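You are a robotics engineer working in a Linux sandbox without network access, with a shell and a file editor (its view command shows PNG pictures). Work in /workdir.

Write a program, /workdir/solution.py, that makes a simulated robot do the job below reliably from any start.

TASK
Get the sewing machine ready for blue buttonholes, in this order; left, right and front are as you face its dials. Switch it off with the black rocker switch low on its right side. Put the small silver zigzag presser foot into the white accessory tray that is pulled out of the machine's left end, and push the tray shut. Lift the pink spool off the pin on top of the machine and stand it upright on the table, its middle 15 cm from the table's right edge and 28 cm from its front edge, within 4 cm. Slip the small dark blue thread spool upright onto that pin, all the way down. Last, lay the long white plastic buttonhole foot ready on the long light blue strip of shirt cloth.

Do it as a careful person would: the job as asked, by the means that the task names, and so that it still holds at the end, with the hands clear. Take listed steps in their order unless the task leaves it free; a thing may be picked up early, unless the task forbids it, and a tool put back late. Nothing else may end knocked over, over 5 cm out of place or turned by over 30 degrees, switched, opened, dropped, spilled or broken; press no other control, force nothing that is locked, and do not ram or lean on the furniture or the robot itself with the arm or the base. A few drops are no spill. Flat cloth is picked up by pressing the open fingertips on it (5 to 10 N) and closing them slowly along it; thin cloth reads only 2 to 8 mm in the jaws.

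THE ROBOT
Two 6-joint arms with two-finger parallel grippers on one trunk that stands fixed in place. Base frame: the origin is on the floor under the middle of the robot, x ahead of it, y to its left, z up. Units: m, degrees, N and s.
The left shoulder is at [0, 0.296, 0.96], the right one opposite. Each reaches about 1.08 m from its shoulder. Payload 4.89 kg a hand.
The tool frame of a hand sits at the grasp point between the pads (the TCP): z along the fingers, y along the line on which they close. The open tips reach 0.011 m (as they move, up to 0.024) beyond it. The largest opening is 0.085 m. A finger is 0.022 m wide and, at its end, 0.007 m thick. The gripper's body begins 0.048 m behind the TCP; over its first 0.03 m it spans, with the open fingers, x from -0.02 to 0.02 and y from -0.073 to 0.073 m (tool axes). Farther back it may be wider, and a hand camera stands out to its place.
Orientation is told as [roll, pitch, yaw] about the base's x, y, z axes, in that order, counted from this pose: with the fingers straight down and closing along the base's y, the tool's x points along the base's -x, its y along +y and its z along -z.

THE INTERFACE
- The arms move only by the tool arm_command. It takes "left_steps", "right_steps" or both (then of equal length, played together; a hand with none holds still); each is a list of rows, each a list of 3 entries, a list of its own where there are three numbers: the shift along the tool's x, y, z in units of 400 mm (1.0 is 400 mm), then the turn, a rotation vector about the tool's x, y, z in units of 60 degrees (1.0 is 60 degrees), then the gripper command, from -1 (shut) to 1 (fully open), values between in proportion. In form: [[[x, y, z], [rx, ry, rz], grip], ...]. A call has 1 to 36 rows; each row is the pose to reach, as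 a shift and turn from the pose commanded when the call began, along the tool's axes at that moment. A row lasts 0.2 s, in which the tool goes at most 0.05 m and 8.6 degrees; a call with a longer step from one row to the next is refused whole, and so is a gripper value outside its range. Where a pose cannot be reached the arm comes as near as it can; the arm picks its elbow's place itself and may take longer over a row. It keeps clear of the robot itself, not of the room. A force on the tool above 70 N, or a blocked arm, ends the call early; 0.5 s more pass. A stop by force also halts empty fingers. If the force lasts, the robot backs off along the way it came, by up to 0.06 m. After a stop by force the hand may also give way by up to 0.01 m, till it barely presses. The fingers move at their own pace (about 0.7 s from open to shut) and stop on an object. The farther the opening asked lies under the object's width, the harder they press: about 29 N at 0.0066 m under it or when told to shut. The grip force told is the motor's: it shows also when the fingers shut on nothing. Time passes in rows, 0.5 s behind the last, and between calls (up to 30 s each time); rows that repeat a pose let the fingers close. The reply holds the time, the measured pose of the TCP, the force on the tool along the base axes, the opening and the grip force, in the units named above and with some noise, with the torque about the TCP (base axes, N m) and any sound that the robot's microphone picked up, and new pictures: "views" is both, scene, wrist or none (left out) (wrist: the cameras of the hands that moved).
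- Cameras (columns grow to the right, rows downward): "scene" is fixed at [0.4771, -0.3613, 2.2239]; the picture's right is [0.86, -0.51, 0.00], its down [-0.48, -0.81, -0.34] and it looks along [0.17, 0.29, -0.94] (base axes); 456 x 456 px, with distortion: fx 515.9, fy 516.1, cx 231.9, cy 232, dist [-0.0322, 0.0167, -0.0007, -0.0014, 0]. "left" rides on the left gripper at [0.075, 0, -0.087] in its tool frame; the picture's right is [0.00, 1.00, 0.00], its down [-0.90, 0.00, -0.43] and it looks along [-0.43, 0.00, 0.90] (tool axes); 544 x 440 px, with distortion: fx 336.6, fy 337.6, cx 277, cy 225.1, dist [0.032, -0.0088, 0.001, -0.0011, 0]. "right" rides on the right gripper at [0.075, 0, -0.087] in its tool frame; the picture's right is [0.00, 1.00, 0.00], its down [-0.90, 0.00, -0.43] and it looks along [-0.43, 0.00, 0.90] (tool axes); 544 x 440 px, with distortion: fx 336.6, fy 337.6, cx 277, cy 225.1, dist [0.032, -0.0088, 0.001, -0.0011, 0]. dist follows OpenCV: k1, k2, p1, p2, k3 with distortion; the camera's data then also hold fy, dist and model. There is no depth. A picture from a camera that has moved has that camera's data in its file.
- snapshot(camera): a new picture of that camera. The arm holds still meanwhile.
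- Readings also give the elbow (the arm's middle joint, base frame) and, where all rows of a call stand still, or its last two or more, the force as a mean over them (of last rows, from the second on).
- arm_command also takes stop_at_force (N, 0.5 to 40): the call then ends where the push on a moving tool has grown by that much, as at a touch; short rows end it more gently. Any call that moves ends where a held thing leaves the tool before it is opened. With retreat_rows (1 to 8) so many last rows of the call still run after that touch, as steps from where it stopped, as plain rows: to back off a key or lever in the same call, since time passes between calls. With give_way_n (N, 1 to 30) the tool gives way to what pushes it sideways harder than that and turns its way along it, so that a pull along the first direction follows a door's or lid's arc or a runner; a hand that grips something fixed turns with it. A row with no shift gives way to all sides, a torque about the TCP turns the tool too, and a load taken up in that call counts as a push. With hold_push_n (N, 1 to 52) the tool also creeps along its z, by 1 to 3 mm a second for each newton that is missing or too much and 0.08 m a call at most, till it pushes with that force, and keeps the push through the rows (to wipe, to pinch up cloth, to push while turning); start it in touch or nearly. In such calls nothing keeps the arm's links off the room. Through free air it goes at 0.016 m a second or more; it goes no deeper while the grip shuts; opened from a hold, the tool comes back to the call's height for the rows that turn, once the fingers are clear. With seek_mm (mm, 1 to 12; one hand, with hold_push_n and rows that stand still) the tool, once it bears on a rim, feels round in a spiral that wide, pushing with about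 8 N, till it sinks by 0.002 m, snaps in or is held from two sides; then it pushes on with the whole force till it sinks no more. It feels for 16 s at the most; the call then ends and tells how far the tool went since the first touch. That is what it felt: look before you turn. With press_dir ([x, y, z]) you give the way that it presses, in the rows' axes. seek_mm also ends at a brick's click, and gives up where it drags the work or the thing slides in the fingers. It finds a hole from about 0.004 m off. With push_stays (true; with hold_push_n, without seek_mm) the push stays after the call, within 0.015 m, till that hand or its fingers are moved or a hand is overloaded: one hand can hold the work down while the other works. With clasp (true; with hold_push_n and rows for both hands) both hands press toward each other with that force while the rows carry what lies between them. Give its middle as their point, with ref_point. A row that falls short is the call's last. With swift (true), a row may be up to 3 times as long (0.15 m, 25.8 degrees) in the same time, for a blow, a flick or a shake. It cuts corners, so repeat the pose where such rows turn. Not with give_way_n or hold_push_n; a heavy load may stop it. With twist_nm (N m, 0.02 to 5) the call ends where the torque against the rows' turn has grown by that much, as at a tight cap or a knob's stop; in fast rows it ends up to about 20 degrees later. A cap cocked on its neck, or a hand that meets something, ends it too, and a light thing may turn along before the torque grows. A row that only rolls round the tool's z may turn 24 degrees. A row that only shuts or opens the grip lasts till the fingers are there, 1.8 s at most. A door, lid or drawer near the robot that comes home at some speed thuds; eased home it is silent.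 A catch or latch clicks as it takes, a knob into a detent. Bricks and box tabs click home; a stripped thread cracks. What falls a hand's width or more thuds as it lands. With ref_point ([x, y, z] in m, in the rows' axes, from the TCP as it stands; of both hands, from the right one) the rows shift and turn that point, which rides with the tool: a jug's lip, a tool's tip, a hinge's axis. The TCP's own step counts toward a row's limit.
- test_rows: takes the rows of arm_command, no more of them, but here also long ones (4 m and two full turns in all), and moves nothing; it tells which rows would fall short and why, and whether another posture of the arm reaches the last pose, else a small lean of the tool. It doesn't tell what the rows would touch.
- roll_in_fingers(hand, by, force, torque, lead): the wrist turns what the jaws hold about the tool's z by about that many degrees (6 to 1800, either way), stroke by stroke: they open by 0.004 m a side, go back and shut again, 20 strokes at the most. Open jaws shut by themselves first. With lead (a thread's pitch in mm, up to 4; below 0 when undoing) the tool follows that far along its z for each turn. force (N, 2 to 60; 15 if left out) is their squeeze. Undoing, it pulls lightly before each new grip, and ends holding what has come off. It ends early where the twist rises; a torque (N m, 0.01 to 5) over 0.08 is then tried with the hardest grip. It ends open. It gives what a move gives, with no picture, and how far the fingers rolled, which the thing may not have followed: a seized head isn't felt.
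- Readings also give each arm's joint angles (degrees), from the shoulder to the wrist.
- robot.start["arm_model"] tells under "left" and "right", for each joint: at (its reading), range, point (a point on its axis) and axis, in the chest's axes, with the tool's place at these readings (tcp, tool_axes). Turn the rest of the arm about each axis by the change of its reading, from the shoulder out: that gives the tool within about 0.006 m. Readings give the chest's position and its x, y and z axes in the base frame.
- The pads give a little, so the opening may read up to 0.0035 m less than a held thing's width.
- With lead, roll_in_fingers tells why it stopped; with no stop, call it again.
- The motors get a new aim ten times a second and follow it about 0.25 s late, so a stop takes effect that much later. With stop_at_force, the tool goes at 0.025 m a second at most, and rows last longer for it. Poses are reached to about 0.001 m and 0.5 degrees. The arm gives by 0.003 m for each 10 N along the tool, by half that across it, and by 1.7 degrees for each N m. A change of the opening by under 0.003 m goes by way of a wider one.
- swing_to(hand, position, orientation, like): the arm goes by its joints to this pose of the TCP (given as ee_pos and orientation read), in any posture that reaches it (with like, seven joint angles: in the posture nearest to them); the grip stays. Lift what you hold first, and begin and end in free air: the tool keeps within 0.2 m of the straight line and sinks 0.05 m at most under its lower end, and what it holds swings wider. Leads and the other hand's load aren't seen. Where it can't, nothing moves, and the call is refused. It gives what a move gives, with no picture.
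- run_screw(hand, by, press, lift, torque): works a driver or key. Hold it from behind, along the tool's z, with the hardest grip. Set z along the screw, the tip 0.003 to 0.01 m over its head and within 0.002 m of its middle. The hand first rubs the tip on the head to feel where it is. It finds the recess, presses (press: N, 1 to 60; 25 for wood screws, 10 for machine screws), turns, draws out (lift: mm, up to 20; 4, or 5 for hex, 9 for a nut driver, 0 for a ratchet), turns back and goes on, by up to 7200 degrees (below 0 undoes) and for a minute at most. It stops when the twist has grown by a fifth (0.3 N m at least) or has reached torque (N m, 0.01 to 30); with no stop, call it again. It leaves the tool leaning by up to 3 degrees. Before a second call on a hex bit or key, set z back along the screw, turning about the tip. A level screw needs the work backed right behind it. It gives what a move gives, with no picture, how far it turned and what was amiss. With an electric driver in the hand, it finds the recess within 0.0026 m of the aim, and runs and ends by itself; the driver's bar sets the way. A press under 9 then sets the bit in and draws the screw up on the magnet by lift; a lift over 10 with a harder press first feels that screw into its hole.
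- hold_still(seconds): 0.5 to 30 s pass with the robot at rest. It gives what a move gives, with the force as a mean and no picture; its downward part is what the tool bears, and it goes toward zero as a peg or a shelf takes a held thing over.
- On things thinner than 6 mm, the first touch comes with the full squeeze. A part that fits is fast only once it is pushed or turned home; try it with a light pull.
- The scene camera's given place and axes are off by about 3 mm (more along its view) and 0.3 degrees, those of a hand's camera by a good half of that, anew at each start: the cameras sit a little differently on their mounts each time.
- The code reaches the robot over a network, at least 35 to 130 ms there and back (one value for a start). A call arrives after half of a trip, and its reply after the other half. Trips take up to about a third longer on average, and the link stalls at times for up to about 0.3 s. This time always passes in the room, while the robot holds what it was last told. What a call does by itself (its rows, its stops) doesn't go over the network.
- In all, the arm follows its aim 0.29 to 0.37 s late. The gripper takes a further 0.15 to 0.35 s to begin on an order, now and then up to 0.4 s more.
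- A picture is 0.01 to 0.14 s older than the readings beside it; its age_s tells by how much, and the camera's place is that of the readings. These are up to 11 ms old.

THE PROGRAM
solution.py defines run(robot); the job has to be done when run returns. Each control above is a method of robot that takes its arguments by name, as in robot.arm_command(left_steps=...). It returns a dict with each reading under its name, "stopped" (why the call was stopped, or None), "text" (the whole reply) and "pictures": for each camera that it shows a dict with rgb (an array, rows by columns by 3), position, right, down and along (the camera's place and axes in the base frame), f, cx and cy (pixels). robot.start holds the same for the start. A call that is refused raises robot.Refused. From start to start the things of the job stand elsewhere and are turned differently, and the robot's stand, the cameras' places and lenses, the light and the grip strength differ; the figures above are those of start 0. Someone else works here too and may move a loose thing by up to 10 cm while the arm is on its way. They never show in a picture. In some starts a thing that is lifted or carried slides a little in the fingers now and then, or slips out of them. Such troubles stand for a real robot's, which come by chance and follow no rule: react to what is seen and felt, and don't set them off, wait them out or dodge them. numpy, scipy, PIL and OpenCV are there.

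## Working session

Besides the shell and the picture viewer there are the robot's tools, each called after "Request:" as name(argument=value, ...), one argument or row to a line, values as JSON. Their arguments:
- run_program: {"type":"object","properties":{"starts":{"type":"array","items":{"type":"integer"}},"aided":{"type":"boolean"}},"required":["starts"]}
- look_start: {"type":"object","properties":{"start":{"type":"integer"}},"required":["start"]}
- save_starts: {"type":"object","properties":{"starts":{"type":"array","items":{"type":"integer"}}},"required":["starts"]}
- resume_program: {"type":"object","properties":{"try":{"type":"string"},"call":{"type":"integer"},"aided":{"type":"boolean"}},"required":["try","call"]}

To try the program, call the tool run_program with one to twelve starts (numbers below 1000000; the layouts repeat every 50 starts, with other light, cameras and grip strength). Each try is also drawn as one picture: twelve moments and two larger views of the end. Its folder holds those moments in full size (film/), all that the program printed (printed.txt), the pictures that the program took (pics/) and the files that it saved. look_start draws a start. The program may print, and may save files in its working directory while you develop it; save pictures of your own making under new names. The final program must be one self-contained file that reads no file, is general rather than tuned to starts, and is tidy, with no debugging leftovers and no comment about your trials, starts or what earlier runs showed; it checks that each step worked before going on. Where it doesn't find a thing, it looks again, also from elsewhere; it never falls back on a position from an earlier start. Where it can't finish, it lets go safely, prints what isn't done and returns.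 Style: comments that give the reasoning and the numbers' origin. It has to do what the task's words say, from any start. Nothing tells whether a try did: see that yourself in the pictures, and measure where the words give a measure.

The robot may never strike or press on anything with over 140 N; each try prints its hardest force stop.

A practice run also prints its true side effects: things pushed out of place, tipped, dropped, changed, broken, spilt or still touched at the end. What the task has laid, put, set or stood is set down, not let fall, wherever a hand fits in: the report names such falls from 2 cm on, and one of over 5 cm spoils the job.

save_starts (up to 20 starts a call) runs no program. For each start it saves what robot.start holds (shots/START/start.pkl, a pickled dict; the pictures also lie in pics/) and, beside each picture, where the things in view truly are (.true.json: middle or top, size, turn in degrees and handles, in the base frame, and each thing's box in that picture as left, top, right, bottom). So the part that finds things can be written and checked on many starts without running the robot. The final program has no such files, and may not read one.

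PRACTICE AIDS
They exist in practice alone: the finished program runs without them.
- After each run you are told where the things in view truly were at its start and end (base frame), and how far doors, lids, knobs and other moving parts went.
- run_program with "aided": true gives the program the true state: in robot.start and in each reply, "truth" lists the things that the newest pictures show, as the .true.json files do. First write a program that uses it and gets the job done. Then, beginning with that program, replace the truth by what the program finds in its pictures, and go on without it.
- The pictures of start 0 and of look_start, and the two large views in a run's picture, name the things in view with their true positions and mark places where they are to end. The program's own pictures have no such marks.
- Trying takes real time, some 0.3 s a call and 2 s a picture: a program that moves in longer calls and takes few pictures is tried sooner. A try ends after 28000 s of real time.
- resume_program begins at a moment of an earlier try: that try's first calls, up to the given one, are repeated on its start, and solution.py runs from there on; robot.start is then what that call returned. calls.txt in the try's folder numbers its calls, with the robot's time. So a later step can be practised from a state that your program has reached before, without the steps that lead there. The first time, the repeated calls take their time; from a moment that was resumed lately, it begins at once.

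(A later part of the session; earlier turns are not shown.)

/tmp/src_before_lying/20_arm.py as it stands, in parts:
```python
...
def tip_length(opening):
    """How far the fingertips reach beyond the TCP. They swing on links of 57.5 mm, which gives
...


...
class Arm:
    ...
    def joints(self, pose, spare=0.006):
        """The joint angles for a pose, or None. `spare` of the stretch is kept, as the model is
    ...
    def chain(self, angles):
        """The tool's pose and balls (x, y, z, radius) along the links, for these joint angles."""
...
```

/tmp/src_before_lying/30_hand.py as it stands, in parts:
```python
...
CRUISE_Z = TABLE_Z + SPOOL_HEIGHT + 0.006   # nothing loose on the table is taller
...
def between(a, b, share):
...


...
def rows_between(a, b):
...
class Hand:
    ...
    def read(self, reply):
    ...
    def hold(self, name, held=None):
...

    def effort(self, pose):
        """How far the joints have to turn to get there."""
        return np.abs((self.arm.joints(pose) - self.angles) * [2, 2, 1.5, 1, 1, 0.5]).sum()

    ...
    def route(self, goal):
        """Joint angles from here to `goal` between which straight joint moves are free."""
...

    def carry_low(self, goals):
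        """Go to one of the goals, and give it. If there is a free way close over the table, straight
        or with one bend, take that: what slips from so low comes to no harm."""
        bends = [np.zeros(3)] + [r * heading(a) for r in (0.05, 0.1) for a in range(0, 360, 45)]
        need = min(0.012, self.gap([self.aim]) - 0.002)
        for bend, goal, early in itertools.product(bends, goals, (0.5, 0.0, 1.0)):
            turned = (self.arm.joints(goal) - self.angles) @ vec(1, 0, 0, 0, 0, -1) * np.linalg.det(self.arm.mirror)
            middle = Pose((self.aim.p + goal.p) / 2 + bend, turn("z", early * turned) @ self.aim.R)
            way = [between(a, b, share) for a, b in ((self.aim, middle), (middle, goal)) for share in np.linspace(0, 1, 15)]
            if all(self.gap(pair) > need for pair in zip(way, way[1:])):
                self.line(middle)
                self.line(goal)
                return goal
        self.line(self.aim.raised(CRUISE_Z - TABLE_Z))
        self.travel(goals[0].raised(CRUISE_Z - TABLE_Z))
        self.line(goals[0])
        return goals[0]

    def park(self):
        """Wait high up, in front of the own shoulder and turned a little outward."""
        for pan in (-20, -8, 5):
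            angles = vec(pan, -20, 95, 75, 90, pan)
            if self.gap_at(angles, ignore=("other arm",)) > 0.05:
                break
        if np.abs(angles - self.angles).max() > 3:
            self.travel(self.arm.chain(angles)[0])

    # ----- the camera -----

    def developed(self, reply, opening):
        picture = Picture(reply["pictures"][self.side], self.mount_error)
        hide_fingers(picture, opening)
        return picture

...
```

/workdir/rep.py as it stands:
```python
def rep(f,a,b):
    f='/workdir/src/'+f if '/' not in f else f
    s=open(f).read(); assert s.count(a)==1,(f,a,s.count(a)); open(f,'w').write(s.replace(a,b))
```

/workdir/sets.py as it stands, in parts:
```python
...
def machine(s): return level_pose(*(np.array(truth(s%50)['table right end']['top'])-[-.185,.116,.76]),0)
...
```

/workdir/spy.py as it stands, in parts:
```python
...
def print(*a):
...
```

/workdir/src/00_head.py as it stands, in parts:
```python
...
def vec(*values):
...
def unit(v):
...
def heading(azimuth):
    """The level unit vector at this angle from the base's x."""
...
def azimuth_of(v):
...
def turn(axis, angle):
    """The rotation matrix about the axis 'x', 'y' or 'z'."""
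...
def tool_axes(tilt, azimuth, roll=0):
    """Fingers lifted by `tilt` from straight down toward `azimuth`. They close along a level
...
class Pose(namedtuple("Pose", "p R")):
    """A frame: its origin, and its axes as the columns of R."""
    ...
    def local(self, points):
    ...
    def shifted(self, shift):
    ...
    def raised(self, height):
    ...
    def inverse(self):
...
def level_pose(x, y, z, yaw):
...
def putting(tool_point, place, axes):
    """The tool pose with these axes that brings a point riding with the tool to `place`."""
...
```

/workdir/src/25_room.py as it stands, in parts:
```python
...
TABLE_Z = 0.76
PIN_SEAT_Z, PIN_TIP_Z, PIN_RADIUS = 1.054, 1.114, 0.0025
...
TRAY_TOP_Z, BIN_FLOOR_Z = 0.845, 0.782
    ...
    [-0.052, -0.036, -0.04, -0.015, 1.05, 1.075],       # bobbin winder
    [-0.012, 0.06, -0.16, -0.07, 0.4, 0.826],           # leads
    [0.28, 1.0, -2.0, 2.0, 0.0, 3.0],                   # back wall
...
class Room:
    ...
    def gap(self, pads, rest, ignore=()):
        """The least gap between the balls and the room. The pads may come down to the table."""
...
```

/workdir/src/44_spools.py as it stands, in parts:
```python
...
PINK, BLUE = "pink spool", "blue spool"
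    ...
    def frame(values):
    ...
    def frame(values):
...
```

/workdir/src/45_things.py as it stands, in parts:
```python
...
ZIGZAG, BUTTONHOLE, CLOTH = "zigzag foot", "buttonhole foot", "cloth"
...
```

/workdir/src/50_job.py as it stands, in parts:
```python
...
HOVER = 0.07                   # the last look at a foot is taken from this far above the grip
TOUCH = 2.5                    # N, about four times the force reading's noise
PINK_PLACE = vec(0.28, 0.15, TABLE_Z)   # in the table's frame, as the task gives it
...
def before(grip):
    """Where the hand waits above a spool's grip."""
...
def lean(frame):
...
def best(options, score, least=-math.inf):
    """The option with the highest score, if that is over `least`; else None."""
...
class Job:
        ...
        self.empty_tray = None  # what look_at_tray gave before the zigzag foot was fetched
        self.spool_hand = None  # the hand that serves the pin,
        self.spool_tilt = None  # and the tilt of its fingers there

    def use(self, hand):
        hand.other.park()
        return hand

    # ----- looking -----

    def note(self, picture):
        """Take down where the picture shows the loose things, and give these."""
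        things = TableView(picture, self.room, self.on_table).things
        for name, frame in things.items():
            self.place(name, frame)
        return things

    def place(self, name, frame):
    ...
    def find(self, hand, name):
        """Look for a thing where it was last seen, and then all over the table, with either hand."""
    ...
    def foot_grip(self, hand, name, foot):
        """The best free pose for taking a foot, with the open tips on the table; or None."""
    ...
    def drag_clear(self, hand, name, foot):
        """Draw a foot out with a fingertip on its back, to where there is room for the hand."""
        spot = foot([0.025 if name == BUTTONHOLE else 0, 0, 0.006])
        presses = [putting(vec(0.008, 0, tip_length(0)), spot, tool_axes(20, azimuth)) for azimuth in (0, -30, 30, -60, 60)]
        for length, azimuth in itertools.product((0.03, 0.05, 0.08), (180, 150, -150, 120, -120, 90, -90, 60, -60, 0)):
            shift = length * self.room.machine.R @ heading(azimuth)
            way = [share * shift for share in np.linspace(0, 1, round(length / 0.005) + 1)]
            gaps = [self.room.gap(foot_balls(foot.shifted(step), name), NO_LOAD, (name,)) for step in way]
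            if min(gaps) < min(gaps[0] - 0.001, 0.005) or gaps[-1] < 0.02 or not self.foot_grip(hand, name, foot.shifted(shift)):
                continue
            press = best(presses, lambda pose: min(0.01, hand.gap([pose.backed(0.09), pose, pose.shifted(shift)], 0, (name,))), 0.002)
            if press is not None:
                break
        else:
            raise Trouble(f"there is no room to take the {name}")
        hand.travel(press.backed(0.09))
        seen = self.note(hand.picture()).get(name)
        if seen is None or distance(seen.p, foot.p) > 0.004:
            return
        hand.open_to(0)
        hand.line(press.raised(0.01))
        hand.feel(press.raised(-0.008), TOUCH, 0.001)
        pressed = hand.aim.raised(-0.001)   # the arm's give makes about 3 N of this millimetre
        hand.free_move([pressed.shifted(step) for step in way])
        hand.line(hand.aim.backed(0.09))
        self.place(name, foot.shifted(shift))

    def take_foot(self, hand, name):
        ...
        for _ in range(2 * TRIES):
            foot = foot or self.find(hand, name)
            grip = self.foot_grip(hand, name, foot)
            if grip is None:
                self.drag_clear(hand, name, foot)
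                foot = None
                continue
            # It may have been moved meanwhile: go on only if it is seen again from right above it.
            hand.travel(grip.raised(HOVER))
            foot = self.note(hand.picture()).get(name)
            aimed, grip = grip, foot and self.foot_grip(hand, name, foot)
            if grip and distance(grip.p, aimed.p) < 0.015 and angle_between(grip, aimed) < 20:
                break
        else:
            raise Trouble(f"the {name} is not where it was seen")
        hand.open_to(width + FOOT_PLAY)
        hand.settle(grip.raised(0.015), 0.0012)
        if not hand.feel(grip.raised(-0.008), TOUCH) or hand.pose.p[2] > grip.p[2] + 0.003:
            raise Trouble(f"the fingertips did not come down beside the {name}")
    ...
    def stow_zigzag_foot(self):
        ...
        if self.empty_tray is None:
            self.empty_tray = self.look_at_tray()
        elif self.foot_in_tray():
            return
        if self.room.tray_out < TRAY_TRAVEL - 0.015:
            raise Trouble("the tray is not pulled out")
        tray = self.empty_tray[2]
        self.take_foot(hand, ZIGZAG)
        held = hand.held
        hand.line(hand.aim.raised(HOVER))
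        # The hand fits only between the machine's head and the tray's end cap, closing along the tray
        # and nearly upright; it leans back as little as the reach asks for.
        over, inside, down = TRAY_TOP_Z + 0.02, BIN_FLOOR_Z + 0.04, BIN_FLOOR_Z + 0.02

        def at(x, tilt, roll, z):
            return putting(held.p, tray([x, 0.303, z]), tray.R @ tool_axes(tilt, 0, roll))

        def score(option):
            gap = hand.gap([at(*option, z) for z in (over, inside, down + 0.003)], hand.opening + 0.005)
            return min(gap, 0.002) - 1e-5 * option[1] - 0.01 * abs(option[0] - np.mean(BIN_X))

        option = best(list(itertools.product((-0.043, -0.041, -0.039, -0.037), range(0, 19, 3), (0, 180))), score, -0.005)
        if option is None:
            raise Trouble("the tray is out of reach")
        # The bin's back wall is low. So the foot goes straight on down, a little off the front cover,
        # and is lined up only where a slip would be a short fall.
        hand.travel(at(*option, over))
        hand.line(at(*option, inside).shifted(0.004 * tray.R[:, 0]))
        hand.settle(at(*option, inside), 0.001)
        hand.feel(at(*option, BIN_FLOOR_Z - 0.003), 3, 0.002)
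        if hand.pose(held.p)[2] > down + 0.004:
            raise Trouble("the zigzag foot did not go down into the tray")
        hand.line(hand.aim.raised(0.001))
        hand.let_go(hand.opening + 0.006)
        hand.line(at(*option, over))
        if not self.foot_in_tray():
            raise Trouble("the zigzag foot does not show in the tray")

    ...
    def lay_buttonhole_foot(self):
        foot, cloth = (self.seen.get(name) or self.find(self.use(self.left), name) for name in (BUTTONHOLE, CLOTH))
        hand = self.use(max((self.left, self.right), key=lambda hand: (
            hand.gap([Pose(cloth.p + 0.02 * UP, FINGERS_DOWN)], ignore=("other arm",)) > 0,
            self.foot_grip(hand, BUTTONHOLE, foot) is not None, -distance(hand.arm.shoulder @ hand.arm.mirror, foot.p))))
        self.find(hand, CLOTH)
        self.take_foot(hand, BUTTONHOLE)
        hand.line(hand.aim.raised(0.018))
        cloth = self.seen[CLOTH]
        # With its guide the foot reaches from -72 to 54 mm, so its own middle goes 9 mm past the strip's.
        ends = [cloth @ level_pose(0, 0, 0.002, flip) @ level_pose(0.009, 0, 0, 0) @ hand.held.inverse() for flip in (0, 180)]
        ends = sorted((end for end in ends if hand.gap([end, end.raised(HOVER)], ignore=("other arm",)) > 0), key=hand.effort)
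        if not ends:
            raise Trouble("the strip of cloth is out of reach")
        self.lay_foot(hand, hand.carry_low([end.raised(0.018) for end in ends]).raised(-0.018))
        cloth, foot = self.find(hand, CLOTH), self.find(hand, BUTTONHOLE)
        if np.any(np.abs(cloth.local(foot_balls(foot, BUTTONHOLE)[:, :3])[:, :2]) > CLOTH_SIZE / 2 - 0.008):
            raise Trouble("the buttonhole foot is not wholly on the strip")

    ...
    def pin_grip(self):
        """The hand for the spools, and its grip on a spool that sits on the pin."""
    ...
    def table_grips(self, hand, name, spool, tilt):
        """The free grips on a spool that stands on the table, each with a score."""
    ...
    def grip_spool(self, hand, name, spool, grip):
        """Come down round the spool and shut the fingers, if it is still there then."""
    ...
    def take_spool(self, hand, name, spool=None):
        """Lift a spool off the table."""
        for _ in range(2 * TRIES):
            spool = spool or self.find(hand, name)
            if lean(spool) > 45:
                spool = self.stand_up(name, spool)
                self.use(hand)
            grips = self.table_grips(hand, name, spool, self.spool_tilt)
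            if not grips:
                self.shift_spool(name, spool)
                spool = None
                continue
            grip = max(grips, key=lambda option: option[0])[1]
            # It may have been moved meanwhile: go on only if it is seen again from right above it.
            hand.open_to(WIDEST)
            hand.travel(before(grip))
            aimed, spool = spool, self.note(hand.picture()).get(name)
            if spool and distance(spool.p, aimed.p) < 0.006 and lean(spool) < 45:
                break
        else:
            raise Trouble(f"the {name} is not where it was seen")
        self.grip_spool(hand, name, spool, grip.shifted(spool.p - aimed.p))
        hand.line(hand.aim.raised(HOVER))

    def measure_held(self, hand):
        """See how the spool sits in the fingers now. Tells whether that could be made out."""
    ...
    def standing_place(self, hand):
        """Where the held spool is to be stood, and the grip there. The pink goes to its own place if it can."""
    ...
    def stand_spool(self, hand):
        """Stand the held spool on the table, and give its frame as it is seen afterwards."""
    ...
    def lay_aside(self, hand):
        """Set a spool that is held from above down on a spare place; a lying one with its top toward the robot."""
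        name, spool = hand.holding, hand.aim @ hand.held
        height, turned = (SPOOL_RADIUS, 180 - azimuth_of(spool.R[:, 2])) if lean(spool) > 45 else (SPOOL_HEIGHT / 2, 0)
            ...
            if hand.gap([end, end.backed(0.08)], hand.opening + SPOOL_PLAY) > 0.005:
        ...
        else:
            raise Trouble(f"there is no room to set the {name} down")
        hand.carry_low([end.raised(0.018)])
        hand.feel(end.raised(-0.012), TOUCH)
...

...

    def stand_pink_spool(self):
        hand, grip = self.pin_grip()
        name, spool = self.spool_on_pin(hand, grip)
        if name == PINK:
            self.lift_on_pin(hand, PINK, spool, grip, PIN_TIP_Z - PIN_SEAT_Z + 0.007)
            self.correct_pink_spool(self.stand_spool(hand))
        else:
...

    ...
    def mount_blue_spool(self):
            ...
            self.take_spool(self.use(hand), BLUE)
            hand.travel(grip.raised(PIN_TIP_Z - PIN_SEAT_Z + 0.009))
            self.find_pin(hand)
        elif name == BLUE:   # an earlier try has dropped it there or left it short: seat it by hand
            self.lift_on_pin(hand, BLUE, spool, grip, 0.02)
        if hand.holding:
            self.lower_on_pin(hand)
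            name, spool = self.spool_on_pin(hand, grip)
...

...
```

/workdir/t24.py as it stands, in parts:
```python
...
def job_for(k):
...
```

```bash
cd /workdir; cp -r src src_bak_0340; python3 - <<'P'
from rep import rep
rep('30_hand.py','''    def effort(self, pose):''','''    def is_free(self, stations, need):
        """Whether straight moves through these poses keep this gap. It is checked every centimetre."""
        way = [between(a, b, share) for a, b in zip(stations, stations[1:])
               for share in np.linspace(0, 1, 2 + int(4 * rows_between(a, b)))]
        return all(self.gap(pair) > need for pair in zip(way, way[1:]))

    def effort(self, pose):''')
s=open('src/30_hand.py').read()
a=s.index('    def carry_low'); b=s.index('    def park')
s=s[:a]+'''    def carry_low(self, goals):
        """Go to one of the goals, and give its index. If there is a free way close over the table, straight
        or with one bend, take that: what slips from so low comes to no harm."""
        bends = [np.zeros(3)] + [r * heading(a) for r in (0.05, 0.1) for a in range(0, 360, 45)]
        for bend, (index, goal), early in itertools.product(bends, enumerate(goals), (0.5, 0.0, 1.0)):
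            # The hand turns the way round that its first and last joints allow.
            rough = (self.arm.joints(goal) - self.angles) @ vec(1, 0, 0, 0, 0, -1) * np.linalg.det(self.arm.mirror)
            turned = rough + (azimuth_of(goal.R[:, 1]) - azimuth_of(self.aim.R[:, 1]) - rough + 180) % 360 - 180
            middle = Pose((self.aim.p + goal.p) / 2 + bend, turn("z", early * turned) @ self.aim.R)
            if self.is_free([self.aim, middle, goal], np.clip(min(self.gap([self.aim]), self.gap([goal])) - 0.002, 0, 0.008)):
                self.line(middle)
                self.line(goal)
                return index
        self.carry_high(goals[0].raised(CRUISE_Z - TABLE_Z))
        self.line(goals[0])
        return 0

    def carry_high(self, goal):
        """Lift the load over all that lies on the table, and go to a pose by any free way."""
        above = self.aim.raised(CRUISE_Z - TABLE_Z)
        if self.gap([above]) > 0:
            self.line(above)
        self.travel(goal)

    def hoist(self, ways, goal):
        """Carry the load low to the foot of one of the ways, and along that to the goal."""
        if ways:
            for pose in ways[self.carry_low([way[0] for way in ways])][1:]:
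                self.line(pose)
        else:
            self.carry_high(goal)

'''+s[b:]
open('src/30_hand.py','w').write(s)

rep('25_room.py','''    [-0.012, 0.06, -0.16,''','''    [-0.012, 0.008, 0.09, 0.15, 1.05, 1.068],           # thread guides
    [-0.012, 0.06, -0.16,''')
rep('50_job.py','''TOUCH = 2.5 ''','''LOW = 0.018                    # things are carried this high over the table, clear of the feet and the bobbin
TOUCH = 2.5 ''')
rep('50_job.py','''    # ----- looking -----
''','''    def free_ways(self, hand, routes, goal):
        """The free ones of these routes for the held thing, as tool poses that end with the goal. A route's
        places are in the machine's frame."""
        ways = [[putting(hand.held.p, self.room.machine(place), goal.R) for place in route] + [goal] for route in routes]
        return [way for way in ways if hand.is_free(way, min(0.005, hand.gap([goal]) - 0.001))]

    # ----- looking -----
''')
# zigzag
rep('50_job.py','''        held = hand.held
        hand.line(hand.aim.raised(HOVER))
''','''        held = hand.held
        hand.line(hand.aim.raised(LOW))
''')
rep('50_job.py','''over, inside, down = TRAY_TOP_Z + 0.02,''','''over, inside, down = TRAY_TOP_Z + 0.014,''')
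rep('50_job.py','''        # The bin's back wall is low. So the foot goes straight on down, a little off the front cover,
        # and is lined up only where a slip would be a short fall.
        hand.travel(at(*option, over))
''','''        # It is hoisted far enough in front of the tray for the hand to fit in there, should it slip. The bin's
        # back wall is low. So it goes straight on down, a little off the front cover, and is lined up only there.
        routes = [[(x, y, TABLE_Z + LOW), (x, y, over)] for x in (-0.14, -0.17) for y in (0.3, 0.26, 0.34)]
        hand.hoist(self.free_ways(hand, routes, at(*option, over)), at(*option, over))
''')
rep('50_job.py','''        hand.line(at(*option, over))
        if not self.foot_in_tray''','''        hand.line(at(*option, over + 0.01))
        if not self.foot_in_tray''')
# buttonhole
rep('50_job.py','''        hand.line(hand.aim.raised(0.018))
        cloth = self.seen[CLOTH]''','''        hand.line(hand.aim.raised(LOW))
        cloth = self.seen[CLOTH]''')
rep('50_job.py','''hand.carry_low([end.raised(0.018) for end in ends]).raised(-0.018))''','''ends[hand.carry_low([end.raised(LOW) for end in ends])])''')
# spools
rep('50_job.py','''        self.grip_spool(hand, name, spool, grip.shifted(spool.p - aimed.p))
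        hand.line(hand.aim.raised(HOVER))
''','''        self.grip_spool(hand, name, spool, grip.shifted(spool.p - aimed.p))
        hand.line(hand.aim.raised(LOW))
''')
rep('50_job.py','''        hand.travel(grip.raised(HOVER))
        self.measure_held(hand)
''','''        if lean(hand.aim @ hand.held) > 45:
            hand.carry_high(grip.raised(HOVER))
        else:
            hand.carry_low([grip.raised(LOW)])
        self.measure_held(hand)
''')
rep('50_job.py','''                hand.line(hand.aim.raised(HOVER))
                return self.stand_spool(hand)
''','''                hand.line(hand.aim.raised(LOW))
                return self.stand_spool(hand)
''')
rep('50_job.py','''        hand.line(hand.aim.raised(0.018))
        self.lay_aside(hand)''','''        hand.line(hand.aim.raised(LOW))
        self.lay_aside(hand)''')
rep('50_job.py','''hand.carry_low([end.raised(0.018)])''','''hand.carry_low([end.raised(LOW)])''')
rep('50_job.py','''    def stand_pink_spool(self):
        hand, grip = self.pin_grip()
''','''    def pin_ways(self, hand, over):
        """Ways for the held spool from the table to the pose over the pin. A spool that falls tips over and
        rolls. So they lead straight up, far from the table's edges, and then close over the machine's top."""
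        routes = []
        for x, y in itertools.product((-0.145, -0.18), (0.14, 0.17, 0.1, 0.06)):
            beside = 0.045 * unit(vec(x, y))
            routes.append([(x, y, TABLE_Z + LOW), (x, y, PIN_SEAT_Z + 0.012), (*beside, PIN_SEAT_Z + 0.012), (*beside, PIN_TIP_Z + 0.009)])
        return self.free_ways(hand, routes, over)

    def stand_pink_spool(self):
        hand, grip = self.pin_grip()
        if BLUE not in self.seen:   # it stands close to the pink one's place
            self.find(hand, BLUE)
''')
rep('50_job.py','''PIN_TIP_Z - PIN_SEAT_Z + 0.007)
            self.correct''','''PIN_TIP_Z - PIN_SEAT_Z + 0.009)
            self.room.pin_radius = PIN_RADIUS
            for way in self.pin_ways(hand, hand.aim)[:1]:
                for pose in way[-2::-1]:
                    hand.line(pose)
            self.correct''')
rep('50_job.py','''            hand.travel(grip.raised(PIN_TIP_Z - PIN_SEAT_Z + 0.009))
''','''            over = grip.raised(PIN_TIP_Z - PIN_SEAT_Z + 0.009)
            hand.hoist(self.pin_ways(hand, over), over)
''')
# drag
rep('50_job.py','''        presses = [putting(vec(0.008, 0, tip_length(0)), spot, tool_axes(20, azimuth)) for azimuth in (0, -30, 30, -60, 60)]
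''','''        # Steep fingers press best; flat ones reach a foot that lies against the machine.
        presses = [putting(vec(0.008, 0, tip_length(0)), spot, tool_axes(20, azimuth)) for azimuth in (0, -30, 30, -60, 60)]
        presses += [putting(vec(-0.01, 0, tip_length(0)), spot - back * heading(azimuth), tool_axes(68, azimuth, 180))
                    for back in (0, 0.004) for azimuth in (0, -30, 30, -60, 60)]
''')
P
cat > t29.py <<'P'
from t24 import *
import time,sys
class Rec(Exception): pass
def fake(h,log):
    def line(t):
        log.append(('L',t)); a=h.arm.joints(t,spare=0); h.aim=h.pose=t
        if a is not None: h.angles=a
    def travel(t): h.route(t); line(t); log[-1]=('T',t)
    h.line,h.travel=line,travel
def put(h,pose): h.aim=h.pose=pose; h.angles=h.arm.joints(pose,spare=0)
for k in range(int(sys.argv[1]),int(sys.argv[2])):
    j=job_for(k); M=j.room.machine; out=[]; t0=time.time()
    if BLUE not in j.seen or ZIGZAG not in j.seen: print(k,'skip'); continue
    # zigzag
    h=j.left; log=[]; fake(h,log); foot=j.seen[ZIGZAG]; g=j.foot_grip(h,ZIGZAG,foot)
    j.room.things.pop(ZIGZAG)
    if g is not None:
        put(h,g.raised(LOW)); h.hold(ZIGZAG,g.inverse()@foot); h.opening=.016; held=h.held
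        over, inside, down = TRAY_TOP_Z + 0.014, BIN_FLOOR_Z + 0.04, BIN_FLOOR_Z + 0.02
        at=lambda x,tilt,az,z: putting(held.p, M([x, 0.303, z]), M.R @ tool_axes(tilt, 0, az))
        G=lambda o:h.gap([at(*o, z) for z in (over, inside, down + 0.003)], .021)
        o=best(list(itertools.product((-0.043, -0.041, -0.039, -0.037), range(0, 19, 3), (0,180))),lambda o:min(G(o),.002)-1e-5*o[1]-.01*abs(o[0]+.041),-.005)
        routes = [[(x, y, TABLE_Z + LOW), (x, y, over)] for x in (-0.14, -0.17) for y in (0.3, 0.26, 0.34)]
        W=j.free_ways(h,routes,at(*o,over)); h.hoist(W,at(*o,over)); out.append(f"Z {len(W)} {''.join(a for a,_ in log)}")
    h.hold(None); put(h,h.arm.chain(vec(-20,-20,95,75,90,-20))[0]); j.room.tray_out=0
    h,grip=j.pin_grip(); log=[]; fake(h,log); over=grip.raised(.069); put(h,over); h.opening=.028
    h.hold(PINK,grip.inverse()@M.raised(PIN_SEAT_Z)); j.room.pin_radius=PIN_RADIUS
    W=j.pin_ways(h,over)
    if W: put(h,W[0][0])
    place,g=j.standing_place(h); h.carry_low([g.raised(LOW)]); out.append(f"P {h.side[0]} {len(W)} {W and M.local(W[0][0](h.held.p))[:2].round(2)} {''.join(a for a,_ in log)}")
    j.place(PINK,level_pose(*place,0)); h.hold(None); put(h,before(grip)); del log[:]
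    sp=j.seen[BLUE]; G=j.table_grips(h,BLUE,sp,j.spool_tilt)
    if G:
        g=max(G,key=lambda o:o[0])[1]; put(h,g.raised(LOW)); h.hold(BLUE,g.inverse()@sp); j.room.things.pop(BLUE)
        W=j.pin_ways(h,over); h.hoist(W,over); out.append(f"B {len(W)} {''.join(a for a,_ in log)} {M.local(log[1][1](h.held.p))[:2].round(2)}")
    print(k,*out,f'{time.time()-t0:.0f}s',sep=' | ')
P
(python3 t29.py 0 25 > v/o1.txt 2>&1 &  python3 t29.py 25 50 > v/o2.txt 2>&1; wait); cat v/o1.txt v/o2.txt
```

```text
0 | Z 4 LLLL | P r 7 [-0.15  0.14] LL | B 8 LLLLLL [-0.15  0.14] | 8s
1 | Z 4 LLLL | P r 8 [-0.15  0.14] LL | B 7 LLLLLL [-0.15  0.1 ] | 11s
2 | Z 4 LLLL | P r 8 [-0.15  0.14] LL | B 8 LLLLLL [-0.18  0.06] | 12s
3 | Z 4 LLLL | P r 8 [-0.15  0.14] LL | B 7 LLLLLL [-0.15  0.17] | 13s
4 | Z 4 LLLL | P r 8 [-0.15  0.14] LL | B 7 LLLLLL [-0.18  0.17] | 9s
5 | Z 4 LLLL | P r 8 [-0.15  0.14] LL | B 7 LLLLLL [-0.15  0.17] | 13s
6 | Z 4 LLLL | P r 7 [-0.15  0.14] LL | B 7 LLLLLL [-0.18  0.14] | 13s
7 | Z 4 LLLL | P r 8 [-0.15  0.14] LL | B 8 LLLLLL [-0.15  0.14] | 10s
8 | Z 4 LLLL | P r 8 [-0.15  0.14] LL | B 8 LLLLLL [-0.18  0.14] | 14s
9 | P r 8 [-0.15  0.14] LL | B 8 LLLLLL [-0.15  0.14] | 7s
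10 | Z 4 LLLL | P r 7 [-0.15  0.14] LL | B 6 LLLLLL [-0.15  0.17] | 13s
11 | Z 4 LLLL | P r 7 [-0.15  0.14] LL | B 8 LLLLLL [-0.15  0.14] | 8s
12 | Z 4 LLLL | P r 7 [-0.15  0.14] LL | B 6 LLLLLL [-0.18  0.14] | 12s
13 | Z 4 LLLL | P r 8 [-0.15  0.14] LL | B 7 LLLLLL [-0.15  0.06] | 9s
14 | Z 4 LLLL | P r 7 [-0.15  0.14] LL | B 7 LLLLLL [-0.15  0.17] | 14s
15 | Z 4 LLLL | P r 8 [-0.15  0.14] LL | B 7 LLLLLL [-0.15  0.1 ] | 9s
16 | Z 4 LLLL | P r 8 [-0.15  0.14] LL | B 7 LLLLLL [-0.15  0.17] | 13s
17 | Z 4 LLLL | P r 8 [-0.15  0.14] LL | B 8 LLLLLL [-0.15  0.06] | 11s
18 | Z 4 LLLL | P r 8 [-0.15  0.14] LL | B 8 LLLLLL [-0.18  0.17] | 16s
19 | Z 4 LLLL | P r 8 [-0.15  0.14] LL | B 7 LLLLLL [-0.15  0.17] | 9s
20 | Z 4 LLLL | P r 7 [-0.15  0.14] LL | B 7 LLLLLL [-0.18  0.06] | 13s
21 | Z 4 LLLL | P l 8 [-0.15  0.14] LL | B 8 LLLLLL [-0.18  0.14] | 20s
22 | Z 4 LLLL | P r 8 [-0.15  0.14] LL | B 7 LLLLLL [-0.15  0.14] | 12s
23 | Z 4 LLLL | P r 8 [-0.15  0.14] LL | B 7 LLLLLL [-0.18  0.17] | 12s
24 | Z 4 LLLL | P r 7 [-0.15  0.14] LL | B 7 LLLLLL [-0.15  0.14] | 7s
25 | Z 4 LLLL | P r 8 [-0.15  0.14] LL | B 7 LLLLLL [-0.15  0.06] | 8s
26 | Z 2 LLLL | P r 8 [-0.15  0.14] LL | B 8 LLLLLL [-0.18  0.17] | 14s
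27 | Z 4 LLLL | P r 8 [-0.15  0.14] LL | B 8 LLLLLL [-0.15  0.17] | 18s
28 | Z 4 LLLL | P r 8 [-0.15  0.14] LL | B 8 LLLLLL [-0.18  0.17] | 16s
29 | Z 4 LLLL | P r 8 [-0.15  0.14] LL | B 8 LLLLLL [-0.18  0.17] | 19s
30 | Z 4 LLLL | P r 8 [-0.15  0.14] LL | B 8 LLLLLL [-0.18  0.17] | 17s
31 | Z 4 LLLL | P r 8 [-0.15  0.14] LL | B 8 LLLLLL [-0.15  0.17] | 19s
32 | Z 4 LLLL | P r 8 [-0.15  0.14] LL | B 8 LLLLLL [-0.18  0.17] | 17s
33 | Z 4 LLLL | P r 8 [-0.15  0.14] LL | B 7 LLLLLL [-0.15  0.1 ] | 8s
34 | Z 4 LLLL | P r 8 [-0.15  0.14] LL | B 7 LLLLLL [-0.18  0.17] | 14s
35 | Z 4 LLLL | P r 5 [-0.15  0.14] LL | B 8 LLLLLL [-0.15  0.14] | 8s
36 | Z 4 LLLL | P r 8 [-0.15  0.14] LL | B 7 LLLLLL [-0.15  0.17] | 12s
37 | Z 4 LLLL | P r 8 [-0.15  0.14] LL | B 8 LLLLLL [-0.15  0.17] | 18s
38 | Z 4 LLLL | P r 7 [-0.15  0.14] LTL | B 7 LLLLLL [-0.15  0.14] | 10s
39 | Z 4 LLLL | P r 8 [-0.15  0.14] LL | B 8 LLLLLL [-0.15  0.17] | 14s
40 | Z 4 LLLL | P r 8 [-0.15  0.14] LL | B 6 LLLLLL [-0.15  0.06] | 15s
41 | Z 4 LLLL | P r 8 [-0.15  0.14] LL | B 7 LLLLLL [-0.15  0.06] | 20s
42 | P r 8 [-0.15  0.14] LL | B 8 LLLLLL [-0.18  0.17] | 15s
43 | Z 4 LLLL | P r 8 [-0.15  0.14] LL | B 8 LLLLLL [-0.15  0.06] | 11s
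44 | Z 4 LLLL | P r 8 [-0.15  0.14] LL | B 7 LLLLLL [-0.15  0.17] | 13s
45 | Z 4 LLLL | P r 8 [-0.15  0.14] LL | B 7 LLLLLL [-0.18  0.14] | 11s
46 | Z 4 LLLL | P r 8 [-0.15  0.14] LL | B 8 LLLLLL [-0.15  0.06] | 11s
47 | Z 4 LLLL | P r 8 [-0.15  0.14] LL | B 8 LLLLLL [-0.15  0.14] | 14s
48 | Z 4 LLLL | P r 8 [-0.15  0.14] LL | B 8 LLLLLL [-0.15  0.14] | 14s
49 | Z 4 LLLL | P r 7 [-0.15  0.14] LL | B 5 LLLLLL [-0.15  0.14] | 9s
```

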